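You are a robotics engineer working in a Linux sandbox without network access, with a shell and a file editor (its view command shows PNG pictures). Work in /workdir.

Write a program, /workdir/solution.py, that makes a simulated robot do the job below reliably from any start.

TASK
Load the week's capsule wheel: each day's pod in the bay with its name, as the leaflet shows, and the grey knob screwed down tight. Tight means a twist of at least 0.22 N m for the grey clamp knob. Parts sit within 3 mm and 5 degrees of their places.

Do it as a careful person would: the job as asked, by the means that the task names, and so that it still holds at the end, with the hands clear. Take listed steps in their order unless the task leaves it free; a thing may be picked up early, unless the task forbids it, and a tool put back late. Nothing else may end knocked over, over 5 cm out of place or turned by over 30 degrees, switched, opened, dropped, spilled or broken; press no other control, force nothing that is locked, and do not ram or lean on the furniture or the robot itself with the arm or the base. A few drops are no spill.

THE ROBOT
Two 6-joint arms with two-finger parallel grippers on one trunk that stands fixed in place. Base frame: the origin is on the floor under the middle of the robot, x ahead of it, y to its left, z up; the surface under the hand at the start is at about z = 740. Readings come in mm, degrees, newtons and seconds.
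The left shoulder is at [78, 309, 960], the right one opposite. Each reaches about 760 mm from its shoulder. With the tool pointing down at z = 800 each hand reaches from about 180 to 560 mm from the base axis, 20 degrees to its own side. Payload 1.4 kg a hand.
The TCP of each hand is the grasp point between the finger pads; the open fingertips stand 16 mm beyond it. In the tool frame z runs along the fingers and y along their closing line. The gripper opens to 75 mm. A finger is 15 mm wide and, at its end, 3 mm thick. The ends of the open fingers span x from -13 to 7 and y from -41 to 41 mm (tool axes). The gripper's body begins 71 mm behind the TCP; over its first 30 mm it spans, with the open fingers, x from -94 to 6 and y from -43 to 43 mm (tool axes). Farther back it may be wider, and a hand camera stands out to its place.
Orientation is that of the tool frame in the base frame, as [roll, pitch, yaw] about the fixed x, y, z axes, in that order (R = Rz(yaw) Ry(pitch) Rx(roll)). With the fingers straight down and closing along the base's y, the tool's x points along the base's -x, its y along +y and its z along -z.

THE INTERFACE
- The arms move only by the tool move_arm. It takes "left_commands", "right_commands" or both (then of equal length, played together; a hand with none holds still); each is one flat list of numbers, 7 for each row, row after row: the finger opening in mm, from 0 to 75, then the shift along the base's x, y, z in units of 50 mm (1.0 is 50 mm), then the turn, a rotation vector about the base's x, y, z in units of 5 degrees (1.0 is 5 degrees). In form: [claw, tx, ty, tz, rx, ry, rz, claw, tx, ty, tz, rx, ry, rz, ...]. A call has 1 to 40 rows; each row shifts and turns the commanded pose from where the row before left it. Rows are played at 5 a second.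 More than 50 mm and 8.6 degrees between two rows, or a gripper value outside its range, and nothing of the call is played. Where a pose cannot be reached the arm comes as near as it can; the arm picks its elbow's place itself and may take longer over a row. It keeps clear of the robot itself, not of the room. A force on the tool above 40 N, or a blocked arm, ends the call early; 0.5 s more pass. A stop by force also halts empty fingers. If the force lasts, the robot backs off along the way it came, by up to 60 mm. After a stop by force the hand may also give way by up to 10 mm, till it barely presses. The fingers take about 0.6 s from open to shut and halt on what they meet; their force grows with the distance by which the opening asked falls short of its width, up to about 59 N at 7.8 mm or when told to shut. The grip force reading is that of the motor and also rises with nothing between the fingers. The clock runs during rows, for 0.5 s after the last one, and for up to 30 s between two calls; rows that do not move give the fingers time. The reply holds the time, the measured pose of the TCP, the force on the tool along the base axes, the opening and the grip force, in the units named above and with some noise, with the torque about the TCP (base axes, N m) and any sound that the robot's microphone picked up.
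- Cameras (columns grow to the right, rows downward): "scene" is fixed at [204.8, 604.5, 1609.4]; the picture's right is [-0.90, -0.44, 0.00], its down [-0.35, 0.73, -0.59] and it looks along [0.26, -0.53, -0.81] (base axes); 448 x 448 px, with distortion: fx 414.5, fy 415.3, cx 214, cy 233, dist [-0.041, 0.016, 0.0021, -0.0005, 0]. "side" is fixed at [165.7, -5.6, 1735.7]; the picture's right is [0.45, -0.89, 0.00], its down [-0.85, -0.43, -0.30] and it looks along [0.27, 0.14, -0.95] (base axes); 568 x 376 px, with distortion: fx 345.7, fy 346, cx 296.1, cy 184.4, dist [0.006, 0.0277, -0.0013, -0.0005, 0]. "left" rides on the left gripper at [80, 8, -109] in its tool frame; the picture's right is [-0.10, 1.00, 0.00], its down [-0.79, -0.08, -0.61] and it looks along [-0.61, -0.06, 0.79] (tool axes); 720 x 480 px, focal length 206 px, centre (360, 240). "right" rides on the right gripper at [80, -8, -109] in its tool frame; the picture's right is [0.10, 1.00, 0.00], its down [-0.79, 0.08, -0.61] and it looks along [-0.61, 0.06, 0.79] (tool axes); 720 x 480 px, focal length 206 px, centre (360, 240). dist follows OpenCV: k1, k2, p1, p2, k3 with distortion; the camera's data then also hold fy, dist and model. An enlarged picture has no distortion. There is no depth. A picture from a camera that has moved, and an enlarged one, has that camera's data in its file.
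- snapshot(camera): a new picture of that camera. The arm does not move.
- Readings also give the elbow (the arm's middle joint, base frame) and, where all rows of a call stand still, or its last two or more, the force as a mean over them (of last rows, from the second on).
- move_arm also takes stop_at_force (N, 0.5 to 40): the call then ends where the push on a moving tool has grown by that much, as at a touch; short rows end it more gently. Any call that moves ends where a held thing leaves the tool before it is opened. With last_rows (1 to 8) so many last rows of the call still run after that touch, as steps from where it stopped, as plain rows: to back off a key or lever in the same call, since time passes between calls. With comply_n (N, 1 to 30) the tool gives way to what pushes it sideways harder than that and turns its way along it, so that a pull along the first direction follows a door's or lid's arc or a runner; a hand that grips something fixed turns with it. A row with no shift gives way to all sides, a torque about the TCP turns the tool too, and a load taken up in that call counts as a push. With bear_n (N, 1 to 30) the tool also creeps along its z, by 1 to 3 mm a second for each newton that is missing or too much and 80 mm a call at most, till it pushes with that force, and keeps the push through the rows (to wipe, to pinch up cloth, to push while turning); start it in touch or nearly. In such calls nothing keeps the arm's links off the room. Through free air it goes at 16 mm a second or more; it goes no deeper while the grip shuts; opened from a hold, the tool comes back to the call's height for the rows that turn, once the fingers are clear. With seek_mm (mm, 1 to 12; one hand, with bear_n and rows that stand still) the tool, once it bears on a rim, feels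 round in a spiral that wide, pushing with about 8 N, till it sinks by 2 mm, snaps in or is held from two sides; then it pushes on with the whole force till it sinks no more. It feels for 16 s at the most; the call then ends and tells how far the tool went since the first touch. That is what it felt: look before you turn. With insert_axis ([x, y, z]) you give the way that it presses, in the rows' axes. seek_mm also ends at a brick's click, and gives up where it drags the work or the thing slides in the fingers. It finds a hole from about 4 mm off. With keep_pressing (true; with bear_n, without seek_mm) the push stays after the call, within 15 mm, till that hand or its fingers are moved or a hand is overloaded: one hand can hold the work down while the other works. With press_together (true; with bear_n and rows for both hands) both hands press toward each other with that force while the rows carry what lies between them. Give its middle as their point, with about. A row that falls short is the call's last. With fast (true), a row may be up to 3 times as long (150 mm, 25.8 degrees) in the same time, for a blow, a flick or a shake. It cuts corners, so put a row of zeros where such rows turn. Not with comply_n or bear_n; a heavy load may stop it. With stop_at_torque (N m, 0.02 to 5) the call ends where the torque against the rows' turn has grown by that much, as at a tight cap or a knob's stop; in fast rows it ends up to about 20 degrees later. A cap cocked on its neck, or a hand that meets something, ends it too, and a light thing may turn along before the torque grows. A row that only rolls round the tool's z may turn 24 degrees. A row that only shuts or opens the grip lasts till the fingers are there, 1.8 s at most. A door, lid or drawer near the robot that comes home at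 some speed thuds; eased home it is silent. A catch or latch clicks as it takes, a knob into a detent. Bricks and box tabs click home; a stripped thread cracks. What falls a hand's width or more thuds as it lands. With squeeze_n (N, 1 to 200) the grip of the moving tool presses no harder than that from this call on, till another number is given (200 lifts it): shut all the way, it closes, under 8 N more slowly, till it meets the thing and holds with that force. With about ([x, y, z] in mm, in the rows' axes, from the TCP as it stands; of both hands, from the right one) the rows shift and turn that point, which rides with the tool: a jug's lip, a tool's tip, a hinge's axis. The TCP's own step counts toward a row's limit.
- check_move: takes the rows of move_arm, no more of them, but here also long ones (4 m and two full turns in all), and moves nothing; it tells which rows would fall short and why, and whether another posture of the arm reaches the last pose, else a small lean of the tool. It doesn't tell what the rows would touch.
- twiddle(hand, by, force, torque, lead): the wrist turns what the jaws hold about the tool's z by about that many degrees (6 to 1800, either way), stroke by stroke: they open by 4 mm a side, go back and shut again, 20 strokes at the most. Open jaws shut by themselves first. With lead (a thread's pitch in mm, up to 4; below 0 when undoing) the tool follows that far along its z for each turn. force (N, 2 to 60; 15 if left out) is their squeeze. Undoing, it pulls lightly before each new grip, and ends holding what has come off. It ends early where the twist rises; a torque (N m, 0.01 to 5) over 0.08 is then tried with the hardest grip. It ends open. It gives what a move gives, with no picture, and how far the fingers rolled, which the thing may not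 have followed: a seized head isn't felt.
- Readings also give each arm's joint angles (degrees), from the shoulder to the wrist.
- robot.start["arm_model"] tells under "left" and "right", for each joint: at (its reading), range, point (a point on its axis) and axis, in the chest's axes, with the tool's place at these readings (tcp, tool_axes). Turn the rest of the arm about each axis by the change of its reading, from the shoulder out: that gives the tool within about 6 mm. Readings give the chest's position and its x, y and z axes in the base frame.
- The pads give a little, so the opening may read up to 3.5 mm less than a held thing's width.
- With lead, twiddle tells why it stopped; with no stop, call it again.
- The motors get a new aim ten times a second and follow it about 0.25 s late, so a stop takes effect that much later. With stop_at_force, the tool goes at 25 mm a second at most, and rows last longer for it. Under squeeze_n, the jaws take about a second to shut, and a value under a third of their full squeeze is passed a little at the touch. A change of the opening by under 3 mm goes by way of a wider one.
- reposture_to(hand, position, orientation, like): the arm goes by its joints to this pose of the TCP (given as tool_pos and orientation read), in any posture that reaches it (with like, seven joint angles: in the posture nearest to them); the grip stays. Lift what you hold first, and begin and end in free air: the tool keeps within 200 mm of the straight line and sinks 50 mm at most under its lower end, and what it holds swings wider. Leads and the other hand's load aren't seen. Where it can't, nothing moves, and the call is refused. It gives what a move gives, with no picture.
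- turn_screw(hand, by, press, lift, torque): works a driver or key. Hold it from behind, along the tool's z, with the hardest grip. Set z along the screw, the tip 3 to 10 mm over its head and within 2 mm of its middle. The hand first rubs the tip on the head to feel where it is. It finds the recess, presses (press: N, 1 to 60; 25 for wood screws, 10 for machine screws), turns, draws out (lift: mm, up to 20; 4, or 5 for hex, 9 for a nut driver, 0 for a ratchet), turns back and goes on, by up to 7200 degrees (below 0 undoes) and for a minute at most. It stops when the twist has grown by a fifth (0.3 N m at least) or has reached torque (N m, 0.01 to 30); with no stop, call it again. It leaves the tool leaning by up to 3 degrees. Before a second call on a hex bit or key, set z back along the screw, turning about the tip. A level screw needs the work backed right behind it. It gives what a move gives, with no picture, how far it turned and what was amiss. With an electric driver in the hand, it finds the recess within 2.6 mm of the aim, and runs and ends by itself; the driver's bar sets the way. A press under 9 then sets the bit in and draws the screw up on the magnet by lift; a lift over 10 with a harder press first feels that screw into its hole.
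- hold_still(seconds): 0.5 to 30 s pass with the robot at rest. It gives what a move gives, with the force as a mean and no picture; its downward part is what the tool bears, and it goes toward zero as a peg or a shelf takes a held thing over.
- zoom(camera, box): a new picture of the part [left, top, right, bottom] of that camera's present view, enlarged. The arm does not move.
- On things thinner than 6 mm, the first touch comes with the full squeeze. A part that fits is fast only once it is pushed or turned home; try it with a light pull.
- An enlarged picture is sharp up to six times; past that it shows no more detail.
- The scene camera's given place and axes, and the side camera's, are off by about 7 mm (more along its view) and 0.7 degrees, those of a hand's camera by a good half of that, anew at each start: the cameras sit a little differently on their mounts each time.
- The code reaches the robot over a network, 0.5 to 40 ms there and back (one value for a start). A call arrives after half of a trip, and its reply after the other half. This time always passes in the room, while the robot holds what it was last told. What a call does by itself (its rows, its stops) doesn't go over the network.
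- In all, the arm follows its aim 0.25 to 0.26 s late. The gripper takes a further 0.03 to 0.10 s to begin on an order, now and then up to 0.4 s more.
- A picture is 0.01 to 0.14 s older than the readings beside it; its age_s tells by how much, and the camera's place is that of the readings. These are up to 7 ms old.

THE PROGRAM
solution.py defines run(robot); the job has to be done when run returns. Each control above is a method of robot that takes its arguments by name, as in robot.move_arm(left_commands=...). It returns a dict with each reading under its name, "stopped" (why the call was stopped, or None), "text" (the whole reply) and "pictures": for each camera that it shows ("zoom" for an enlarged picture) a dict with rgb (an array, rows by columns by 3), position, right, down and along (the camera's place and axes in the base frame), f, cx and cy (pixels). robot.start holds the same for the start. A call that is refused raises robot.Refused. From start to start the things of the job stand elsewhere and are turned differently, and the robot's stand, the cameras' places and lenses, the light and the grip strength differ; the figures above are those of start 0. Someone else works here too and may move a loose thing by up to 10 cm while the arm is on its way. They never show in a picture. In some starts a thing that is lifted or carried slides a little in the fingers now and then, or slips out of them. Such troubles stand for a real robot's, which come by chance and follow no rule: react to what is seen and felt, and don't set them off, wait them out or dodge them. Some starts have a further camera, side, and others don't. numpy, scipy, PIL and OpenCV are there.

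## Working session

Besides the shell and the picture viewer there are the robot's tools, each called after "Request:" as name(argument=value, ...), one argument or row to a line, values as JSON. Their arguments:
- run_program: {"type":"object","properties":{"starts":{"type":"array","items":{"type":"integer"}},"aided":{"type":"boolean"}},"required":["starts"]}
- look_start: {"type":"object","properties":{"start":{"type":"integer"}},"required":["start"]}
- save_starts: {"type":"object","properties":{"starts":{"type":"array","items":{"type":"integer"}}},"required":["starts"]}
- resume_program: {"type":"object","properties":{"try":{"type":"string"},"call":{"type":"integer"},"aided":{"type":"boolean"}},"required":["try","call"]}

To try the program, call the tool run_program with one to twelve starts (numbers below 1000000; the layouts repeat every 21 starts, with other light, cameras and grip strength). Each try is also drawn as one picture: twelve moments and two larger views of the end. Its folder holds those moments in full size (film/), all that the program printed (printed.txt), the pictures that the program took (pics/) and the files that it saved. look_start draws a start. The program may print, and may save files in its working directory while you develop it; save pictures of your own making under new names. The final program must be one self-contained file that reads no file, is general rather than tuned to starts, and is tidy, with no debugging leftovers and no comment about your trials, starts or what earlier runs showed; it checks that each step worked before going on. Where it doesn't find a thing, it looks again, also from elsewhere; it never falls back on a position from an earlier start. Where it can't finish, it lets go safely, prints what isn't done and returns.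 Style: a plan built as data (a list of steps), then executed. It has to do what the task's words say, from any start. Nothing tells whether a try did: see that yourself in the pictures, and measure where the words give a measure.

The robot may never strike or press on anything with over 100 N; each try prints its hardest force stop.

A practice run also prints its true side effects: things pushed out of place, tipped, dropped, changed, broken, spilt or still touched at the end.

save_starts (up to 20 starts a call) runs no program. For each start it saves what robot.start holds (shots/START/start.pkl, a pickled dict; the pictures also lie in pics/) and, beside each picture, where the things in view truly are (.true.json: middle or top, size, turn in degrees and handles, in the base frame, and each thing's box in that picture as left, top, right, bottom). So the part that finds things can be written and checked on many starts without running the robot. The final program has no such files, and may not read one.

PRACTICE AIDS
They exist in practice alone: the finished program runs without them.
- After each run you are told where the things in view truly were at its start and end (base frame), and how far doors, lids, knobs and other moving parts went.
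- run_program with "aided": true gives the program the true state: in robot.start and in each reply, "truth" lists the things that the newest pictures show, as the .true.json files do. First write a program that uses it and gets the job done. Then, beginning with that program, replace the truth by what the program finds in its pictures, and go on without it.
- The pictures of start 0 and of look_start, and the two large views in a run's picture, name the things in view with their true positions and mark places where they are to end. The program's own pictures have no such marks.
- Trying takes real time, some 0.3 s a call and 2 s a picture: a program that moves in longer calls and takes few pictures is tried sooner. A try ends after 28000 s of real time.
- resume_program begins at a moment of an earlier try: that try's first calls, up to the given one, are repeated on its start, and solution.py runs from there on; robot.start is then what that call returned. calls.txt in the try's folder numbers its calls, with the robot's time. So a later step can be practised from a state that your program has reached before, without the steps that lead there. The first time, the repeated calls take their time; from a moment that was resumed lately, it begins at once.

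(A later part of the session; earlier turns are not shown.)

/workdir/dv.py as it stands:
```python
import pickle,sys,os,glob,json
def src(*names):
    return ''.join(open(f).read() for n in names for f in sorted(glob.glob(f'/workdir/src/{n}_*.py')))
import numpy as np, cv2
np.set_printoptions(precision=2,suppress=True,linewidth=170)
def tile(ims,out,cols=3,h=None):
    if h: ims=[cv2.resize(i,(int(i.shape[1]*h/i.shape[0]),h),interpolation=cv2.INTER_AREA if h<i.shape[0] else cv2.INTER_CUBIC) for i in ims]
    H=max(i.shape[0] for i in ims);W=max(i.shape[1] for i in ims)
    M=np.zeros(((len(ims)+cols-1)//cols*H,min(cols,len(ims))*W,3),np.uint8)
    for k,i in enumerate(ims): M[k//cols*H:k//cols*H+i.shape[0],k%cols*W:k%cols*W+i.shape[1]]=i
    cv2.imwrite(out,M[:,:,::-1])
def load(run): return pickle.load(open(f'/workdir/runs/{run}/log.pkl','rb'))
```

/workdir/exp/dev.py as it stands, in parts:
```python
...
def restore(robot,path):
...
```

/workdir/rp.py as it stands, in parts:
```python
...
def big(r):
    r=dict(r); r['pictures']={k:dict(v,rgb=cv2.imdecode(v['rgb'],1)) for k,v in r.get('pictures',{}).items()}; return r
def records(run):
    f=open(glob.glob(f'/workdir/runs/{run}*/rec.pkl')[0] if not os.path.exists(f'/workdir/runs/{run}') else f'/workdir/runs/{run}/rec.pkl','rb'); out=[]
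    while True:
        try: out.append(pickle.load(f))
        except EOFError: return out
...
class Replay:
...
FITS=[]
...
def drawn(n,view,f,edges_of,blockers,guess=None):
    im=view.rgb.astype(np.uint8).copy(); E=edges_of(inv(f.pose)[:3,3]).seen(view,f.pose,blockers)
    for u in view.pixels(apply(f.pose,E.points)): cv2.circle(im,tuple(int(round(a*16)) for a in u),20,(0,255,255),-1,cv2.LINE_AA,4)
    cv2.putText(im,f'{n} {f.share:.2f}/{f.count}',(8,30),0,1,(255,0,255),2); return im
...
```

Request:
run_program(
  starts=[8,0,1,2,4,5,6,7,10,11,12,13],
)

```text
start 8: the program ran to its end; ended at 463 s after 387 calls; force stops 0; side effects: none; picture: runs/025_start8/film.png
truly, at the start (base frame, mm): red monday pod middle [471.0, -97.0, 766.0], turned -149.0 degrees; orange tuesday pod middle [408.0, 386.0, 758.0], turned 57.0 degrees; yellow wednesday pod middle [721.0, 109.0, 766.0], turned -81.0 degrees; green thursday pod middle [460.0, 255.0, 766.0], turned -154.0 degrees; blue friday pod middle [699.0, -118.0, 766.0], turned -173.0 degrees; purple saturday pod middle [397.0, 141.0, 754.0], turned 158.0 degrees; pink sunday pod middle [471.0, -193.0, 766.0], turned 26.0 degrees; grey clamp knob middle [553.0, 417.0, 763.0], turned -109.0 degrees; pod wheel middle [550.0, 110.0, 780.0], turned -90.0 degrees; dark work board middle [600.0, 110.0, 749.0], turned -90.0 degrees
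truly, at the end (base frame, mm): red monday pod middle [495.0, 110.0, 780.0], turned -91.0 degrees; orange tuesday pod middle [514.0, 151.0, 780.0], turned -142.0 degrees; yellow wednesday pod middle [718.0, 102.0, 766.0], turned -65.0 degrees; green thursday pod middle [460.0, 255.0, 766.0], turned -154.0 degrees; blue friday pod middle [699.0, -118.0, 766.0], turned -173.0 degrees; purple saturday pod middle [397.0, 141.0, 754.0], turned 158.0 degrees; pink sunday pod middle [471.0, -193.0, 766.0], turned 26.0 degrees; grey clamp knob middle [553.0, 417.0, 763.0], turned -109.0 degrees; divider middle [565.0, -500.0, 774.0], turned 0.0 degrees; cloth tray middle [325.0, -725.0, 762.0], turned -90.0 degrees; slotted block middle [565.0, -500.0, 750.0], turned 0.0 degrees
Setback in 'put the Wednesday pod in its bay': the Wednesday pod is not where it was
Setback in 'put the Wednesday pod in its bay': the fingers did not get round the Wednesday pod
Setback in 'put the Wednesday pod in its bay': the fingers did not get round the Wednesday pod
Setback in 'put the Wednesday pod in its bay': the fingers did not get round the Wednesday pod
Setback in 'put the Wednesday pod in its bay': the fingers did not get round the Wednesday pod
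Setback in 'put the Wednesday pod in its bay': the fingers did not get round the Wednesday pod
Setback in 'put the Wednesday pod in its bay': the fingers did not get round the Wednesday pod
Not done: put the Wednesday pod in its bay; put the Thursday pod in its bay; put the Friday pod in its bay; put the Saturday pod in its bay; put the Sunday pod in its bay; check the pods; set the knob on the stud; screw the knob down tight

start 0: the program ran to its end; ended at 616 s after 511 calls; force stops 0; side effects: none; picture: runs/025_start0/film.png
truly, at the start (base frame, mm): red monday pod middle [415.0, -161.0, 754.0], turned -62.0 degrees; orange tuesday pod middle [590.0, 406.0, 766.0], turned 178.0 degrees; yellow wednesday pod middle [518.0, -131.0, 766.0], turned 98.0 degrees; green thursday pod middle [505.0, 464.0, 754.0], turned -176.0 degrees; blue friday pod middle [685.0, -127.0, 766.0], turned -76.0 degrees; purple saturday pod middle [409.0, 274.0, 754.0], turned -16.0 degrees; pink sunday pod middle [412.0, -30.0, 758.0], turned -3.0 degrees; grey clamp knob middle [583.0, 328.0, 763.0], turned 0.0 degrees; divider middle [565.0, -500.0, 774.0], turned 0.0 degrees; slotted block middle [565.0, -500.0, 750.0], turned 0.0 degrees
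truly, at the end (base frame, mm): red monday pod middle [516.0, 127.0, 780.0], turned -105.0 degrees; orange tuesday pod middle [545.0, 161.0, 780.0], turned -157.0 degrees; yellow wednesday pod middle [589.0, 160.0, 780.0], turned 152.0 degrees; green thursday pod middle [616.0, 123.0, 780.0], turned 100.0 degrees; blue friday pod middle [604.0, 79.0, 780.0], turned 49.0 degrees; purple saturday pod middle [562.0, 61.0, 780.0], turned -2.0 degrees; pink sunday pod middle [523.0, 83.0, 780.0], turned -54.0 degrees; grey clamp knob middle [565.0, 113.0, 811.0], turned -1.0 degrees; divider middle [565.0, -500.0, 774.0], turned 0.0 degrees; slotted block middle [565.0, -500.0, 750.0], turned 0.0 degrees; cloth tray middle [325.0, -725.0, 762.0], turned -90.0 degrees
Setback in 'put the Monday pod in its bay': the Monday pod is not where it was
Setback in 'screw the knob down tight': the wheel is not where it was
Setback in 'screw the knob down tight': the wheel is not where it was
Setback in 'screw the knob down tight': the wheel is not where it was
Setback in 'screw the knob down tight': the wheel is not where it was
Setback in 'screw the knob down tight': the wheel is not where it was
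Setback in 'screw the knob down tight': the wheel is not where it was
Setback in 'screw the knob down tight': the wheel is not where it was
Not done: screw the knob down tight

start 1: the program ran to its end; ended at 842 s after 630 calls; force stops 0; side effects: none; picture: runs/025_start1/film.png
truly, at the start (base frame, mm): red monday pod middle [365.0, -39.0, 759.0], turned 128.0 degrees; orange tuesday pod middle [586.0, 315.0, 766.0], turned 27.0 degrees; yellow wednesday pod middle [669.0, 34.0, 766.0], turned 167.0 degrees; green thursday pod middle [492.0, 260.0, 766.0], turned -18.0 degrees; blue friday pod middle [437.0, -171.0, 766.0], turned 160.0 degrees; purple saturday pod middle [364.0, 355.0, 754.0], turned -98.0 degrees; pink sunday pod middle [643.0, -51.0, 766.0], turned 166.0 degrees; grey clamp knob middle [664.0, 189.0, 763.0], turned -167.0 degrees; pod wheel middle [500.0, 110.0, 780.0], turned -90.0 degrees; dark work board middle [550.0, 110.0, 749.0], turned -90.0 degrees
truly, at the end (base frame, mm): red monday pod middle [443.0, 110.0, 780.0], turned -92.0 degrees; orange tuesday pod middle [464.0, 150.0, 780.0], turned -143.0 degrees; yellow wednesday pod middle [509.0, 158.0, 780.0], turned 165.0 degrees; green thursday pod middle [543.0, 129.0, 780.0], turned 114.0 degrees; blue friday pod middle [541.0, 84.0, 780.0], turned 62.0 degrees; purple saturday pod middle [505.0, 57.0, 780.0], turned 11.0 degrees; pink sunday pod middle [461.0, 69.0, 780.0], turned -41.0 degrees; grey clamp knob middle [496.0, 108.0, 805.0], turned 171.0 degrees; divider middle [515.0, -500.0, 774.0], turned 0.0 degrees; slotted block middle [515.0, -500.0, 750.0], turned 0.0 degrees; cloth tray middle [275.0, -725.0, 762.0], turned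 -90.0 degrees
The wheel is loaded and the knob is tight.

start 2: the program ran to its end; ended at 870 s after 697 calls; force stops 0; side effects: none; picture: runs/025_start2/film.png
truly, at the start (base frame, mm): red monday pod middle [359.0, 19.0, 758.0], turned 9.0 degrees; orange tuesday pod middle [355.0, 351.0, 754.0], turned -89.0 degrees; yellow wednesday pod middle [626.0, -100.0, 766.0], turned -55.0 degrees; green thursday pod middle [650.0, 100.0, 766.0], turned -158.0 degrees; blue friday pod middle [474.0, -91.0, 766.0], turned 5.0 degrees; purple saturday pod middle [643.0, 230.0, 766.0], turned 70.0 degrees; pink sunday pod middle [355.0, -126.0, 758.0], turned 163.0 degrees; grey clamp knob middle [573.0, 390.0, 763.0], turned -165.0 degrees; divider middle [515.0, -450.0, 774.0], turned 0.0 degrees; slotted block middle [515.0, -450.0, 750.0], turned 0.0 degrees; pod wheel middle [500.0, 160.0, 780.0], turned -90.0 degrees
truly, at the end (base frame, mm): red monday pod middle [448.0, 164.0, 780.0], turned -91.0 degrees; orange tuesday pod middle [468.0, 203.0, 780.0], turned -143.0 degrees; yellow wednesday pod middle [512.0, 213.0, 780.0], turned 166.0 degrees; green thursday pod middle [547.0, 183.0, 780.0], turned 114.0 degrees; blue friday pod middle [545.0, 138.0, 780.0], turned 63.0 degrees; purple saturday pod middle [510.0, 111.0, 780.0], turned 11.0 degrees; pink sunday pod middle [466.0, 122.0, 780.0], turned -40.0 degrees; grey clamp knob middle [500.0, 162.0, 805.0], turned 169.0 degrees; divider middle [515.0, -450.0, 774.0], turned 0.0 degrees; cloth tray middle [275.0, -675.0, 762.0], turned -90.0 degrees; slotted block middle [515.0, -450.0, 750.0], turned 0.0 degrees; pod wheel middle [500.0, 162.0, 780.0], turned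 -91.0 degrees; red tea towel middle [581.0, -629.0, 757.0], its own corners [[527.0, -618.0, 741.0], [480.0, -667.0, 745.0], [721.0, -605.0, 741.0], [694.0, -499.0, 741.0]], 28% lying open
Setback in 'put the Thursday pod in its bay': the Thursday pod is not where it was
The wheel is loaded and the knob is tight.

start 4: the program ran to its end; ended at 830 s after 616 calls; force stops 0; side effects: none; picture: runs/025_start4/film.png
truly, at the start (base frame, mm): red monday pod middle [643.0, -180.0, 766.0], turned -105.0 degrees; orange tuesday pod middle [600.0, 319.0, 766.0], turned 104.0 degrees; yellow wednesday pod middle [391.0, -268.0, 761.0], turned 110.0 degrees; green thursday pod middle [355.0, 267.0, 758.0], turned 169.0 degrees; blue friday pod middle [503.0, -285.0, 754.0], turned 31.0 degrees; purple saturday pod middle [460.0, 413.0, 754.0], turned -110.0 degrees; pink sunday pod middle [451.0, -146.0, 766.0], turned 98.0 degrees; grey clamp knob middle [570.0, 230.0, 763.0], turned -90.0 degrees; pod wheel middle [500.0, 60.0, 780.0], turned -90.0 degrees; dark work board middle [550.0, 60.0, 749.0], turned -90.0 degrees; divider middle [515.0, -550.0, 774.0], turned 0.0 degrees
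truly, at the end (base frame, mm): red monday pod middle [449.0, 74.0, 780.0], turned -96.0 degrees; orange tuesday pod middle [473.0, 112.0, 780.0], turned -148.0 degrees; yellow wednesday pod middle [517.0, 117.0, 780.0], turned 161.0 degrees; green thursday pod middle [549.0, 85.0, 780.0], turned 109.0 degrees; blue friday pod middle [544.0, 40.0, 780.0], turned 58.0 degrees; purple saturday pod middle [506.0, 16.0, 780.0], turned 7.0 degrees; pink sunday pod middle [464.0, 31.0, 780.0], turned -45.0 degrees; grey clamp knob middle [500.0, 68.0, 805.0], turned -50.0 degrees; divider middle [515.0, -550.0, 774.0], turned 0.0 degrees; slotted block middle [515.0, -550.0, 750.0], turned 0.0 degrees; green t-shirt middle [321.0, 800.0, 770.0], its own corners (two of the hem, then the upper outer ends) [[221.0, 816.0, 746.0], [365.0, 882.0, 753.0], [363.0, 854.0, 745.0], [241.0, 758.0, 745.0]], the middle of its top edge [356.0, 781.0, 754.0], 22% lying open; cloth tray middle [275.0, -775.0, 762.0], turned -90.0 degrees
Setback in 'put the Sunday pod in its bay': the Sunday pod is not where it was
The wheel is loaded and the knob is tight.

start 5: the program ran to its end; ended at 787 s after 590 calls; force stops 0; side effects: none; picture: runs/025_start5/film.png
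truly, at the start (base frame, mm): red monday pod middle [504.0, -101.0, 766.0], turned -177.0 degrees; orange tuesday pod middle [549.0, 456.0, 754.0], turned 137.0 degrees; yellow wednesday pod middle [592.0, -63.0, 766.0], turned 77.0 degrees; green thursday pod middle [526.0, 272.0, 766.0], turned -161.0 degrees; blue friday pod middle [386.0, -235.0, 754.0], turned 10.0 degrees; purple saturday pod middle [637.0, 370.0, 766.0], turned -20.0 degrees; pink sunday pod middle [646.0, -138.0, 766.0], turned -174.0 degrees; grey clamp knob middle [394.0, 416.0, 763.0], turned -129.0 degrees; pod wheel middle [500.0, 110.0, 780.0], turned -90.0 degrees
truly, at the end (base frame, mm): red monday pod middle [444.0, 112.0, 780.0], turned -95.0 degrees; orange tuesday pod middle [467.0, 151.0, 780.0], turned -146.0 degrees; yellow wednesday pod middle [511.0, 157.0, 780.0], turned 162.0 degrees; green thursday pod middle [543.0, 125.0, 780.0], turned 111.0 degrees; blue friday pod middle [539.0, 81.0, 780.0], turned 59.0 degrees; purple saturday pod middle [502.0, 56.0, 780.0], turned 8.0 degrees; pink sunday pod middle [459.0, 69.0, 780.0], turned -43.0 degrees; grey clamp knob middle [495.0, 107.0, 805.0], turned 6.0 degrees; divider middle [515.0, -500.0, 774.0], turned 0.0 degrees; slotted block middle [515.0, -500.0, 750.0], turned 0.0 degrees; cloth tray middle [275.0, -725.0, 762.0], turned -90.0 degrees
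The wheel is loaded and the knob is tight.

start 6: the program ran to its end; ended at 682 s after 486 calls; force stops 0; side effects: none; picture: runs/025_start6/film.png
truly, at the start (base frame, mm): red monday pod middle [347.0, 0.0, 754.0], turned 165.0 degrees; orange tuesday pod middle [489.0, 518.0, 754.0], turned -104.0 degrees; yellow wednesday pod middle [660.0, 201.0, 766.0], turned -92.0 degrees; green thursday pod middle [618.0, 463.0, 766.0], turned -15.0 degrees; blue friday pod middle [352.0, 129.0, 754.0], turned -83.0 degrees; purple saturday pod middle [395.0, 485.0, 763.0], turned -100.0 degrees; pink sunday pod middle [370.0, -116.0, 762.0], turned -34.0 degrees; grey clamp knob middle [623.0, 355.0, 763.0], turned 113.0 degrees; pod wheel middle [500.0, 160.0, 780.0], turned -90.0 degrees; dark work board middle [550.0, 160.0, 749.0], turned -90.0 degrees
truly, at the end (base frame, mm): red monday pod middle [448.0, 159.0, 780.0], turned -90.0 degrees; orange tuesday pod middle [466.0, 201.0, 780.0], turned -141.0 degrees; yellow wednesday pod middle [512.0, 211.0, 780.0], turned 167.0 degrees; green thursday pod middle [547.0, 184.0, 780.0], turned 116.0 degrees; blue friday pod middle [546.0, 138.0, 780.0], turned 64.0 degrees; purple saturday pod middle [434.0, -27.0, 772.0], turned -114.0 degrees; pink sunday pod middle [370.0, -116.0, 762.0], turned -34.0 degrees; grey clamp knob middle [623.0, 355.0, 763.0], turned 113.0 degrees; cloth tray middle [275.0, -675.0, 762.0], turned -90.0 degrees; divider middle [515.0, -450.0, 774.0], turned 0.0 degrees; slotted block middle [515.0, -450.0, 750.0], turned 0.0 degrees; red tea towel middle [581.0, -629.0, 757.0], its own corners [[527.0, -618.0, 741.0], [480.0, -667.0, 745.0],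 [721.0, -604.0, 741.0], [694.0, -499.0, 741.0]], 28% lying open; pod wheel middle [500.0, 160.0, 780.0], turned -90.0 degrees
Setback in 'put the Saturday pod in its bay': the Saturday pod is not where it was
Setback in 'put the Saturday pod in its bay': the fingers did not get round the Saturday pod
Setback in 'put the Saturday pod in its bay': the fingers did not get round the Saturday pod
Setback in 'put the Saturday pod in its bay': the fingers did not get round the Saturday pod
Setback in 'put the Saturday pod in its bay': the fingers did not get round the Saturday pod
Setback in 'put the Saturday pod in its bay': the Saturday pod is not where it was
Setback in 'put the Saturday pod in its bay': the Saturday pod is not where it was
Not done: put the Saturday pod in its bay; put the Sunday pod in its bay; check the pods; set the knob on the stud; screw the knob down tight

start 7: the program ran to its end; ended at 888 s after 666 calls; force stops 0; side effects: none; picture: runs/025_start7/film.png
truly, at the start (base frame, mm): red monday pod middle [439.0, -59.0, 766.0], turned -99.0 degrees; orange tuesday pod middle [588.0, 473.0, 766.0], turned 28.0 degrees; yellow wednesday pod middle [574.0, -154.0, 766.0], turned 87.0 degrees; green thursday pod middle [506.0, 517.0, 754.0], turned 87.0 degrees; blue friday pod middle [360.0, 74.0, 754.0], turned -95.0 degrees; purple saturday pod middle [426.0, 508.0, 754.0], turned 96.0 degrees; pink sunday pod middle [416.0, -193.0, 758.0], turned -117.0 degrees; grey clamp knob middle [530.0, 361.0, 763.0], turned -13.0 degrees; pod wheel middle [500.0, 160.0, 780.0], turned -90.0 degrees; divider middle [515.0, -450.0, 774.0], turned 0.0 degrees; slotted block middle [515.0, -450.0, 750.0], turned 0.0 degrees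; dark work board middle [550.0, 160.0, 749.0], turned -90.0 degrees
truly, at the end (base frame, mm): red monday pod middle [443.0, 162.0, 780.0], turned -93.0 degrees; orange tuesday pod middle [465.0, 201.0, 780.0], turned -145.0 degrees; yellow wednesday pod middle [510.0, 209.0, 780.0], turned 164.0 degrees; green thursday pod middle [543.0, 178.0, 780.0], turned 112.0 degrees; blue friday pod middle [540.0, 133.0, 780.0], turned 61.0 degrees; purple saturday pod middle [503.0, 107.0, 780.0], turned 9.0 degrees; pink sunday pod middle [460.0, 120.0, 780.0], turned -42.0 degrees; grey clamp knob middle [495.0, 159.0, 805.0], turned -3.0 degrees; divider middle [515.0, -450.0, 774.0], turned 0.0 degrees; cloth tray middle [275.0, -675.0, 762.0], turned -90.0 degrees; slotted block middle [515.0, -450.0, 750.0], turned 0.0 degrees; pod wheel middle [495.0, 159.0, 780.0], turned -94.0 degrees; red tea towel middle [581.0, -629.0, 757.0], its own corners [[527.0, -618.0, 741.0], [480.0, -667.0, 745.0], [721.0, -604.0, 741.0], [694.0, -499.0, 741.0]], 28% lying open
Setback in 'put the Monday pod in its bay': the Monday pod does not go in
The wheel is loaded and the knob is tight.

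start 10: the program ran to its end; ended at 871 s after 794 calls; force stops 0; side effects: none; picture: runs/025_start10/film.png
truly, at the start (base frame, mm): red monday pod middle [475.0, 11.0, 766.0], turned 104.0 degrees; orange tuesday pod middle [499.0, 362.0, 766.0], turned -128.0 degrees; yellow wednesday pod middle [559.0, -135.0, 754.0], turned 7.0 degrees; green thursday pod middle [640.0, 477.0, 766.0], turned 107.0 degrees; blue friday pod middle [381.0, -127.0, 759.0], turned 106.0 degrees; purple saturday pod middle [348.0, 399.0, 754.0], turned 164.0 degrees; pink sunday pod middle [371.0, -6.0, 762.0], turned -166.0 degrees; grey clamp knob middle [618.0, 374.0, 763.0], turned 171.0 degrees; pod wheel middle [500.0, 210.0, 780.0], turned -90.0 degrees; divider middle [515.0, -400.0, 774.0], turned 0.0 degrees; slotted block middle [515.0, -400.0, 750.0], turned 0.0 degrees; dark work board middle [550.0, 210.0, 749.0], turned -90.0 degrees
truly, at the end (base frame, mm): red monday pod middle [447.0, 211.0, 780.0], turned -90.0 degrees; orange tuesday pod middle [467.0, 250.0, 780.0], turned -141.0 degrees; yellow wednesday pod middle [511.0, 261.0, 780.0], turned 167.0 degrees; green thursday pod middle [547.0, 233.0, 780.0], turned 115.0 degrees; blue friday pod middle [547.0, 188.0, 780.0], turned 65.0 degrees; purple saturday pod middle [511.0, 159.0, 780.0], turned 13.0 degrees; pink sunday pod middle [468.0, 170.0, 780.0], turned -39.0 degrees; grey clamp knob middle [618.0, 374.0, 763.0], turned 171.0 degrees; cloth tray middle [275.0, -625.0, 762.0], turned -90.0 degrees; divider middle [517.0, -413.0, 774.0], turned 6.0 degrees; slotted block middle [516.0, -412.0, 750.0], turned 6.0 degrees; pod wheel middle [500.0, 210.0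, 780.0], turned -90.0 degrees; red tea towel middle [581.0, -579.0, 757.0], its own corners [[527.0, -568.0, 741.0], [480.0, -617.0, 745.0], [721.0, -555.0, 741.0], [694.0, -449.0, 741.0]], 28% lying open
Setback in 'put the Monday pod in its bay': the Monday pod does not go in
Setback in 'put the Tuesday pod in its bay': the Tuesday pod is not where it was
Setback in 'put the Tuesday pod in its bay': the Tuesday pod is not where it was
Setback in 'put the Tuesday pod in its bay': the Tuesday pod is not where it was
Setback in 'put the Tuesday pod in its bay': the fingers did not close on the Tuesday pod
Setback in 'put the Tuesday pod in its bay': the Tuesday pod is nowhere to be seen
Setback in 'put the Monday pod in its bay': the Monday pod is not where it was
Setback in 'put the Monday pod in its bay': the Monday pod is not where it was
Setback in 'put the Tuesday pod in its bay': the Tuesday pod is nowhere to be seen
Not done: put the Tuesday pod in its bay; check the pods; set the knob on the stud; screw the knob down tight

start 11: the program ran to its end; ended at 779 s after 568 calls; force stops 0; side effects: none; picture: runs/025_start11/film.png
truly, at the start (base frame, mm): red monday pod middle [345.0, -172.0, 754.0], turned 43.0 degrees; orange tuesday pod middle [511.0, 222.0, 766.0], turned -91.0 degrees; yellow wednesday pod middle [546.0, -175.0, 766.0], turned 55.0 degrees; green thursday pod middle [619.0, 364.0, 766.0], turned -9.0 degrees; blue friday pod middle [357.0, -89.0, 754.0], turned -84.0 degrees; purple saturday pod middle [438.0, 273.0, 766.0], turned 95.0 degrees; pink sunday pod middle [509.0, -85.0, 766.0], turned -2.0 degrees; grey clamp knob middle [645.0, 233.0, 763.0], turned 142.0 degrees; pod wheel middle [500.0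, 60.0, 780.0], turned -90.0 degrees; divider middle [515.0, -550.0, 774.0], turned 0.0 degrees; dark work board middle [550.0, 60.0, 749.0], turned -90.0 degrees; green t-shirt middle [321.0, 800.0, 770.0], its own corners (two of the hem, then the upper outer ends) [[221.0, 816.0, 746.0], [365.0, 882.0, 753.0], [363.0, 854.0, 745.0], [241.0, 758.0, 745.0]], the middle of its top edge [356.0, 781.0, 754.0], 22% lying open; slotted block middle [515.0, -550.0, 750.0], turned 0.0 degrees
truly, at the end (base frame, mm): red monday pod middle [438.0, 68.0, 780.0], turned -96.0 degrees; orange tuesday pod middle [461.0, 106.0, 780.0], turned -147.0 degrees; yellow wednesday pod middle [505.0, 113.0, 780.0], turned 162.0 degrees; green thursday pod middle [538.0, 81.0, 780.0], turned 110.0 degrees; blue friday pod middle [533.0, 36.0, 780.0], turned 59.0 degrees; purple saturday pod middle [496.0, 11.0, 780.0], turned 8.0 degrees; pink sunday pod middle [454.0, 25.0, 780.0], turned -44.0 degrees; grey clamp knob middle [490.0, 63.0, 805.0], turned 117.0 degrees; divider middle [515.0, -550.0, 774.0], turned 0.0 degrees; slotted block middle [515.0, -550.0, 750.0], turned 0.0 degrees; cloth tray middle [275.0, -775.0, 762.0], turned -90.0 degrees; green t-shirt middle [321.0, 800.0, 770.0], its own corners (two of the hem, then the upper outer ends) [[221.0, 816.0, 746.0], [365.0, 882.0, 753.0], [363.0, 854.0, 745.0], [241.0, 758.0, 745.0]], the middle of its top edge [356.0, 781.0, 754.0], 22% lying open
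The wheel is loaded and the knob is tight.

start 12: the program ran to its end; ended at 1073 s after 794 calls; force stops 0; side effects: none; picture: runs/025_start12/film.png
truly, at the start (base frame, mm): red monday pod middle [351.0, -114.0, 754.0], turned 46.0 degrees; orange tuesday pod middle [363.0, 362.0, 754.0], turned -63.0 degrees; yellow wednesday pod middle [433.0, -253.0, 766.0], turned 104.0 degrees; green thursday pod middle [452.0, 395.0, 760.0], turned 31.0 degrees; blue friday pod middle [645.0, -153.0, 766.0], turned -47.0 degrees; purple saturday pod middle [544.0, 410.0, 754.0], turned 155.0 degrees; pink sunday pod middle [350.0, -199.0, 754.0], turned 14.0 degrees; grey clamp knob middle [642.0, 265.0, 763.0], turned 124.0 degrees; divider middle [515.0, -550.0, 774.0], turned 0.0 degrees; slotted block middle [515.0, -550.0, 750.0], turned 0.0 degrees; pod wheel middle [500.0, 60.0, 780.0], turned -90.0 degrees; green t-shirt middle [321.0, 800.0, 770.0], its own corners (two of the hem, then the upper outer ends) [[221.0, 816.0, 746.0], [365.0, 882.0, 753.0], [363.0, 854.0, 745.0], [241.0, 758.0, 745.0]], the middle of its top edge [356.0, 781.0, 754.0], 22% lying open
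truly, at the end (base frame, mm): red monday pod middle [451.0, 65.0, 780.0], turned -96.0 degrees; orange tuesday pod middle [475.0, 103.0, 780.0], turned -147.0 degrees; yellow wednesday pod middle [519.0, 109.0, 780.0], turned 161.0 degrees; green thursday pod middle [551.0, 77.0, 780.0], turned 110.0 degrees; blue friday pod middle [547.0, 32.0, 780.0], turned 58.0 degrees; purple saturday pod middle [509.0, 8.0, 780.0], turned 7.0 degrees; pink sunday pod middle [467.0, 23.0, 780.0], turned -44.0 degrees; grey clamp knob middle [503.0, 59.0, 805.0], turned 93.0 degrees; divider middle [514.0, -551.0, 774.0], turned 1.0 degrees; slotted block middle [515.0, -551.0, 750.0], turned 1.0 degrees; green t-shirt middle [321.0, 800.0, 770.0], its own corners (two of the hem, then the upper outer ends) [[221.0, 816.0, 746.0], [365.0, 882.0, 753.0], [363.0, 854.0, 745.0], [241.0, 758.0, 745.0]], the middle of its top edge [356.0, 781.0, 754.0], 22% lying open; cloth tray middle [275.0, -775.0, 762.0], turned -90.0 degrees
Setback in 'put the Tuesday pod in its bay': the Tuesday pod is not where it was
Setback in 'put the Wednesday pod in its bay': there is no way to take hold of the Wednesday pod
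Setback in 'put the Wednesday pod in its bay': the wheel is not where it was
The wheel is loaded and the knob is tight.

start 13: the program ran to its end; ended at 1044 s after 723 calls; force stops 0; side effects: none; picture: runs/025_start13/film.png
truly, at the start (base frame, mm): red monday pod middle [352.0, -67.0, 754.0], turned -26.0 degrees; orange tuesday pod middle [615.0, 278.0, 766.0], turned -84.0 degrees; yellow wednesday pod middle [581.0, -234.0, 754.0], turned 169.0 degrees; green thursday pod middle [406.0, 284.0, 766.0], turned -123.0 degrees; blue friday pod middle [664.0, 88.0, 766.0], turned -42.0 degrees; purple saturday pod middle [450.0, 442.0, 762.0], turned 125.0 degrees; pink sunday pod middle [394.0, -160.0, 766.0], turned -91.0 degrees; grey clamp knob middle [637.0, 391.0, 763.0], turned 169.0 degrees; pod wheel middle [500.0, 110.0, 780.0], turned -90.0 degrees; dark work board middle [550.0, 110.0, 749.0], turned -90.0 degrees
truly, at the end (base frame, mm): red monday pod middle [440.0, 114.0, 780.0], turned -97.0 degrees; orange tuesday pod middle [465.0, 151.0, 780.0], turned -149.0 degrees; yellow wednesday pod middle [509.0, 156.0, 780.0], turned 160.0 degrees; green thursday pod middle [540.0, 124.0, 780.0], turned 109.0 degrees; blue friday pod middle [534.0, 79.0, 780.0], turned 57.0 degrees; purple saturday pod middle [496.0, 55.0, 780.0], turned 6.0 degrees; pink sunday pod middle [454.0, 71.0, 780.0], turned -46.0 degrees; grey clamp knob middle [491.0, 107.0, 805.0], turned 137.0 degrees; divider middle [515.0, -500.0, 774.0], turned 0.0 degrees; slotted block middle [515.0, -500.0, 750.0], turned 0.0 degrees; cloth tray middle [275.0, -725.0, 762.0], turned -90.0 degrees
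The wheel is loaded and the knob is tight.
```

```bash
cd /workdir; ls runs | tail -12 | tr '\n' ' '; for s in 0 1 2 4 5 6 7 8 10 11 12 13; do echo == $s; grep -E "SETBACK|STOP|SOUND|UNSEAT|Trace" runs/025_start$s/log.txt | cut -c1-150; done
```

```text
025_start0 025_start1 025_start10 025_start11 025_start12 025_start13 025_start2 025_start4 025_start5 025_start6 025_start7 025_start8 == 0
[71 88s] SETBACK in pick the Monday pod is not where it was
[482 568s] SETBACK in knob_height the wheel is not where it was
[500 602s] SETBACK in knob_height the wheel is not where it was
[502 605s] SETBACK in knob_height the wheel is not where it was
[504 607s] SETBACK in knob_height the wheel is not where it was
[506 609s] SETBACK in knob_height the wheel is not where it was
[508 610s] SETBACK in knob_height the wheel is not where it was
[510 612s] SETBACK in knob_height the wheel is not where it was
== 1
== 2
[183 207s] SETBACK in pick the Thursday pod is not where it was
[521 592s] STOPPED stopped in row 3 (left hand): the torque grew by the amount asked; the commanded pose is now the measured one
== 4
[357 416s] SETBACK in pick the Sunday pod is not where it was
== 5
== 6
[295 345s] SETBACK in pick the Saturday pod is not where it was
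[331 402s] SETBACK in pick the fingers did not get round the Saturday pod
[359 449s] SETBACK in pick the fingers did not get round the Saturday pod
[389 492s] SETBACK in pick the fingers did not get round the Saturday pod
[417 534s] SETBACK in pick the fingers did not get round the Saturday pod
[467 641s] SETBACK in pick the Saturday pod is not where it was
[484 675s] SETBACK in pick the Saturday pod is not where it was
== 7
[102 119s] SETBACK in fit_in the Monday pod does not go in
== 8
[187 217s] SETBACK in pick the Wednesday pod is not where it was
[222 255s] SETBACK in pick the fingers did not get round the Wednesday pod
[254 296s] SETBACK in pick the fingers did not get round the Wednesday pod
[288 337s] SETBACK in pick the fingers did not get round the Wednesday pod
[320 377s] SETBACK in pick the fingers did not get round the Wednesday pod
[352 416s] SETBACK in pick the fingers did not get round the Wednesday pod
[385 456s] SETBACK in pick the fingers did not get round the Wednesday pod
== 10
[101 121s] SETBACK in fit_in the Monday pod does not go in
[425 494s] UNSEATED Tuesday pod
[488 569s] SETBACK in pick the Tuesday pod is not where it was
[513 628s] SETBACK in pick the Tuesday pod is not where it was
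[551 666s] SETBACK in pick the Tuesday pod is not where it was
[600 724s] SETBACK in pick the fingers did not close on the Tuesday pod
[628 742s] UNSEATED Monday pod
[659 749s] SETBACK in survey the Tuesday pod is nowhere to be seen
[701 791s] SETBACK in pick the Monday pod is not where it was
[727 825s] SETBACK in pick the Monday pod is not where it was
[792 864s] SETBACK in survey the Tuesday pod is nowhere to be seen
== 11
== 12
[86 156s] SETBACK in pick the Tuesday pod is not where it was
[197 270s] SETBACK in seat there is no way to take hold of the Wednesday pod
[229 303s] SETBACK in fit_in the wheel is not where it was
== 13
```

```bash
cd /workdir; awk '/> mount/{f=1} f' runs/025_start0/log.txt | grep -v trim | cut -c1-150 | tail -n +14 | head -60
```

```text
[426 473s]    travel right [-256.4 -548.9  268. ] h-178.0 t160.0 -> None 
[427 476s]    travel left [ 29.9 213.9  63.8] h-135.0 t159.7 -> None 
[428 476s]    measure left cla -> [ 33.9 220.6  -0.1] h-0.0 t0.2 fit0.89/150 [0.  2.6 0.4 0.  0.1 0. ] 
[430 479s]    approach miss [ 0.1 -0.2  0.1  0.1  0.1  0.1]
[431 479s]    measure left cla -> [ 33.7 220.2   0. ] h0.0 t0.1 fit0.84/112 [-0.3 -0.4  0.1 -0.   0.1  0. ] 
[434 482s]    measure left cla -> [ 32.7 219.5  36.5] h-0.0 t0.6 fit0.88/109 [ 0.   0.1 -0.1 -0.1  0.2  0. ] 
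[434 482s]    next_transfer True -> <left cla w30 slant20 room29 FINAL> 
[434 482s] > fit_in [ 0.  0. 49.] h-45.0 t0.0 7.00
[434 482s] saved
[435 485s]    travel left [ -5.5  -0.  109.3] h-180.0 t160.0 -> None 
[436 485s]    learn left fit0.92/122 [ 0.  -0.8 -0.3 -0.1  0.  -0.2]
[437 485s]    measure left cla -> [ 1.8 -1.3 89.9] h-45.1 t0.5 fit0.90/111 [-0.1 -0.   0.1  0.   0.1  0. ] 
[439 489s]    approach miss [-1.3  0.9 -3.2  0.3  0.6 -0.1]
[440 489s]    learn left fit1.00/112 [ 0.9  1.3 -0.  -0.1  0.   0.1]
[440 489s]    held at [-2.8 -0.2  7.7  0.3  0.7  0. ] F [0.1 0.  0.5]
[442 493s]    approach miss [-1.9  1.5 -1.8  0.4  0.3  0.2]
[443 493s]    learn left fit1.00/115 [-0.4  0.1 -0.1 -0.1  0.1 -0.1]
[443 493s]    held at [-1.1  0.9 11.6  0.2 -0.2 -0. ] F [0.1 0.2 0.7]
[445 497s]    approach miss [-1.   1.7 -2.3  0.1  0.4  0.1]
[446 497s]    learn left fit0.99/117 [ 0.5  0.3  0.  -0.1 -0.  -0. ]
[446 497s]    held at [-0.3  0.1 10.4 -0.2  0.1 -0. ] F [ 3.6 -2.2  0.4]
[448 499s]    learn left fit0.97/112 [-0.  -0.5 -0.4 -0.   0.1 -0. ]
[448 499s]    held at [ 0.2  0.4  2.8 -0.2 -0.  -0. ] F [ 0.6 -1.1 -0.9]
[450 500s]    learn left fit1.00/117 [-0.5 -0.2 -0.  -0.2  0.1 -0. ]
[450 500s]    held at [ 0.1  0.1  0.3 -0.3 -0.1 -0. ] F [ 2.4 -1.9  3.7]
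[451 503s]    stroke -45>-105 h42.3 M [-11.  19.   3.] F [1.3 0.3 3.1] w30.7 
[451 503s] > release 9.00
[453 506s] > tighten
[453 506s] saved
[453 506s]    best_swing -> [left,[-6.6  0.  24.4] h180.0 t150.0,55.00,-95.00] 
[454 513s]    travel left [ -3.8  -5.4 103.6] h-125.0 t150.0 -> None 
[455 513s]    learn left fit0.99/111 [ 0.9 -0.4 -0.4  0.4  0.  -0. ]
[456 513s]    measure left cla -> [ 0.2  0.1 49.1] h-104.4 t0.0 fit0.98/117 [ 0.2  0.1 -0.1 -0.  -0.   0. ] 
[456 513s]    knob_height left -> 49.05 
[458 517s]    approach miss [-7.1  2.7 -1.6  0.5  1.5 -0.2]
[460 524s]    stroke 55>-95 h41.1 M [33. 62.  5.] F [ 3.9 -1.1  5.4] w28.8 
[463 531s]    stroke -93>55 h50.1 M [-2. 23.  1.] F [12.2 -6.5  3.7] w53.5 
[464 531s]    learn left fit0.98/95 [ 0.1  2.2 -1.3  0.2  0.3 -3.1]
[465 531s]    measure left cla -> [ 0.1  0.1 48.8] h-104.4 t0.2 fit0.94/124 [ 0.1  0.1 -0.2 -0.1  0.1  0. ] 
[465 531s]    knob_height left -> 48.81 
[467 535s]    approach miss [-1.4  0.8 -1.3  0.   0.5  0.1]
[469 542s]    stroke 55>-95 h40.8 M [22. 53.  3.] F [-0.4  1.   4.7] w28.8 
[472 549s]    stroke -93>55 h49.8 M [ 0.  8. -1.] F [ 1.3 -0.3  1.3] w54.0 
[473 549s]    learn left fit0.91/103 [ 1.5  0.   0.7  0.  -0.2  0. ]
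[474 549s]    measure left cla -> [ 0.1  0.1 48.9] h-104.4 t0.2 fit0.95/127 [ 0.1  0.1  0.1 -0.1  0.1  0. ] 
[474 549s]    knob_height left -> 48.87 
[476 553s]    approach miss [ 0.   0.2 -2.1  0.   0.6  0.1]
[478 560s]    stroke 55>-95 h40.9 M [28. 64.  1.] F [ 8.4 -2.   6.9] w29.9 
[481 568s]    stroke -92>55 h49.9 M [-10.   7.  -1.] F [ 2.1 -0.9  1. ] w54.1 
[482 568s] SETBACK in knob_height the wheel is not where it was
[482 568s] > recover
[482 568s] > tighten
[482 568s] saved
[482 568s]    best_swing -> [left,[-6.6  0.  24.4] h180.0 t150.0,55.00,-90.00] 
[483 570s]    travel left [ -3.8  -5.4 103.3] h-125.0 t150.0 -> None 
[484 570s]    learn left fit0.90/62 [ 4.3  2.5  0.8  1.3 -1.  -1.9]
[485 570s]    measure left cla -> [ 0.3  0.5 49.1] h-104.4 t0.3 fit0.95/145 [ 0.3  0.5  0.2 -0.3  0.  -0. ] 
[485 570s]    knob_height left -> 49.06 
[487 574s]    approach miss [ 0.4  0.7 -2.  -0.1  0.2 -0.1]
[489 581s]    stroke 55>-90 h41.1 M [10. 61.  5.] F [9.1 0.  4.8] w29.8 
```

```bash
cd /workdir; awk '/> mount/{f=1} f' runs/025_start0/log.txt | grep -v trim | cut -c1-150 | tail -n +74 | head -24;  cat > t15.py <<'EOF'
from rp import *
import rp
runname,n,method=sys.argv[1],int(sys.argv[2]),sys.argv[3]; ns=eval(sys.argv[4])
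rec=records(runname); R=Replay(rec,max(ns)+1)
R.last=max(j for j in range(n+1) if rec[j][0] not in('zoom','snapshot')); R.i=n; R.hold_still=lambda seconds: rec[R.last][2]
job=restore(R,f'runs/{runname}/state_{n}.pkl')
if len(sys.argv)<7: rp.log=lambda *a:None
keep={}
_f=rp.fit_edges
def fe(*x):
    f=_f(*x); e=rp.FITS[-1]
    if e[0] in ns and (e[0] not in keep or f.share>=keep[e[0]][2].share): keep[e[0]]=e
    return f
rp.fit_edges=fe
try: exec(method)
except (End,Setback) as e: print('ended',e)
tile([drawn(*keep[n]) if n in keep else list(big(rec[n][2])['pictures'].values())[0]['rgb'] for n in ns if rec[n][0] in('zoom','snapshot')],'v/a.png',int(sys.argv[5]) if len(sys.argv)>5 else 3,360)
EOF
python t15.py 025_start0 453 'job.tighten()' '[455,456,464,465,473,474,482,484,485]' 3
```

```text
[492 588s]    stroke -87>55 h50.1 M [-4. -6. -1.] F [-10.8   5.8   0.6] w54.2 
[493 588s]    learn left fit0.95/81 [ 1.9  2.  -0.3 -0.1  0.1 -3.5]
[494 588s]    measure left cla -> [ 0.1  0.1 48.3] h-104.4 t0.3 fit0.95/126 [ 0.1  0.1 -0.8 -0.3  0.1  0. ] 
[494 588s]    knob_height left -> 48.30 
[496 595s]    stroke 55>-90 h40.3 M [-14.  61.  15.] F [11.4 -1.6  3.5] w30.9 
[499 602s]    stroke -84>55 h49.3 M [-6.  1. -6.] F [-4.7  2.9 -0.1] w53.8 
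[500 602s] SETBACK in knob_height the wheel is not where it was
[500 602s] > recover
[500 602s] > tighten
[500 602s] saved
[500 602s]    best_swing -> [left,[-7.   0.  23.8] h180.0 t145.0,60.00,-85.00] 
[501 605s]    travel left [ -3.5  -6.1 102.1] h-120.0 t145.0 -> None 
[502 605s] SETBACK in knob_height the wheel is not where it was
[502 605s] > recover
[502 605s] > tighten
[502 605s] saved
[502 605s]    best_swing -> [left,[-7.   0.  23.8] h180.0 t145.0,60.00,-85.00] 
[503 607s]    travel left [ -3.5  -6.1 102.1] h-120.0 t145.0 -> None 
[504 607s] SETBACK in knob_height the wheel is not where it was
[504 607s] > recover
[504 607s] > tighten
[504 607s] saved
[504 607s]    best_swing -> [left,[-7.   0.  23.8] h180.0 t145.0,60.00,-85.00] 
[505 609s]    travel left [ -3.5  -6.1 102.1] h-120.0 t145.0 -> None 
ended the wheel is not where it was
```

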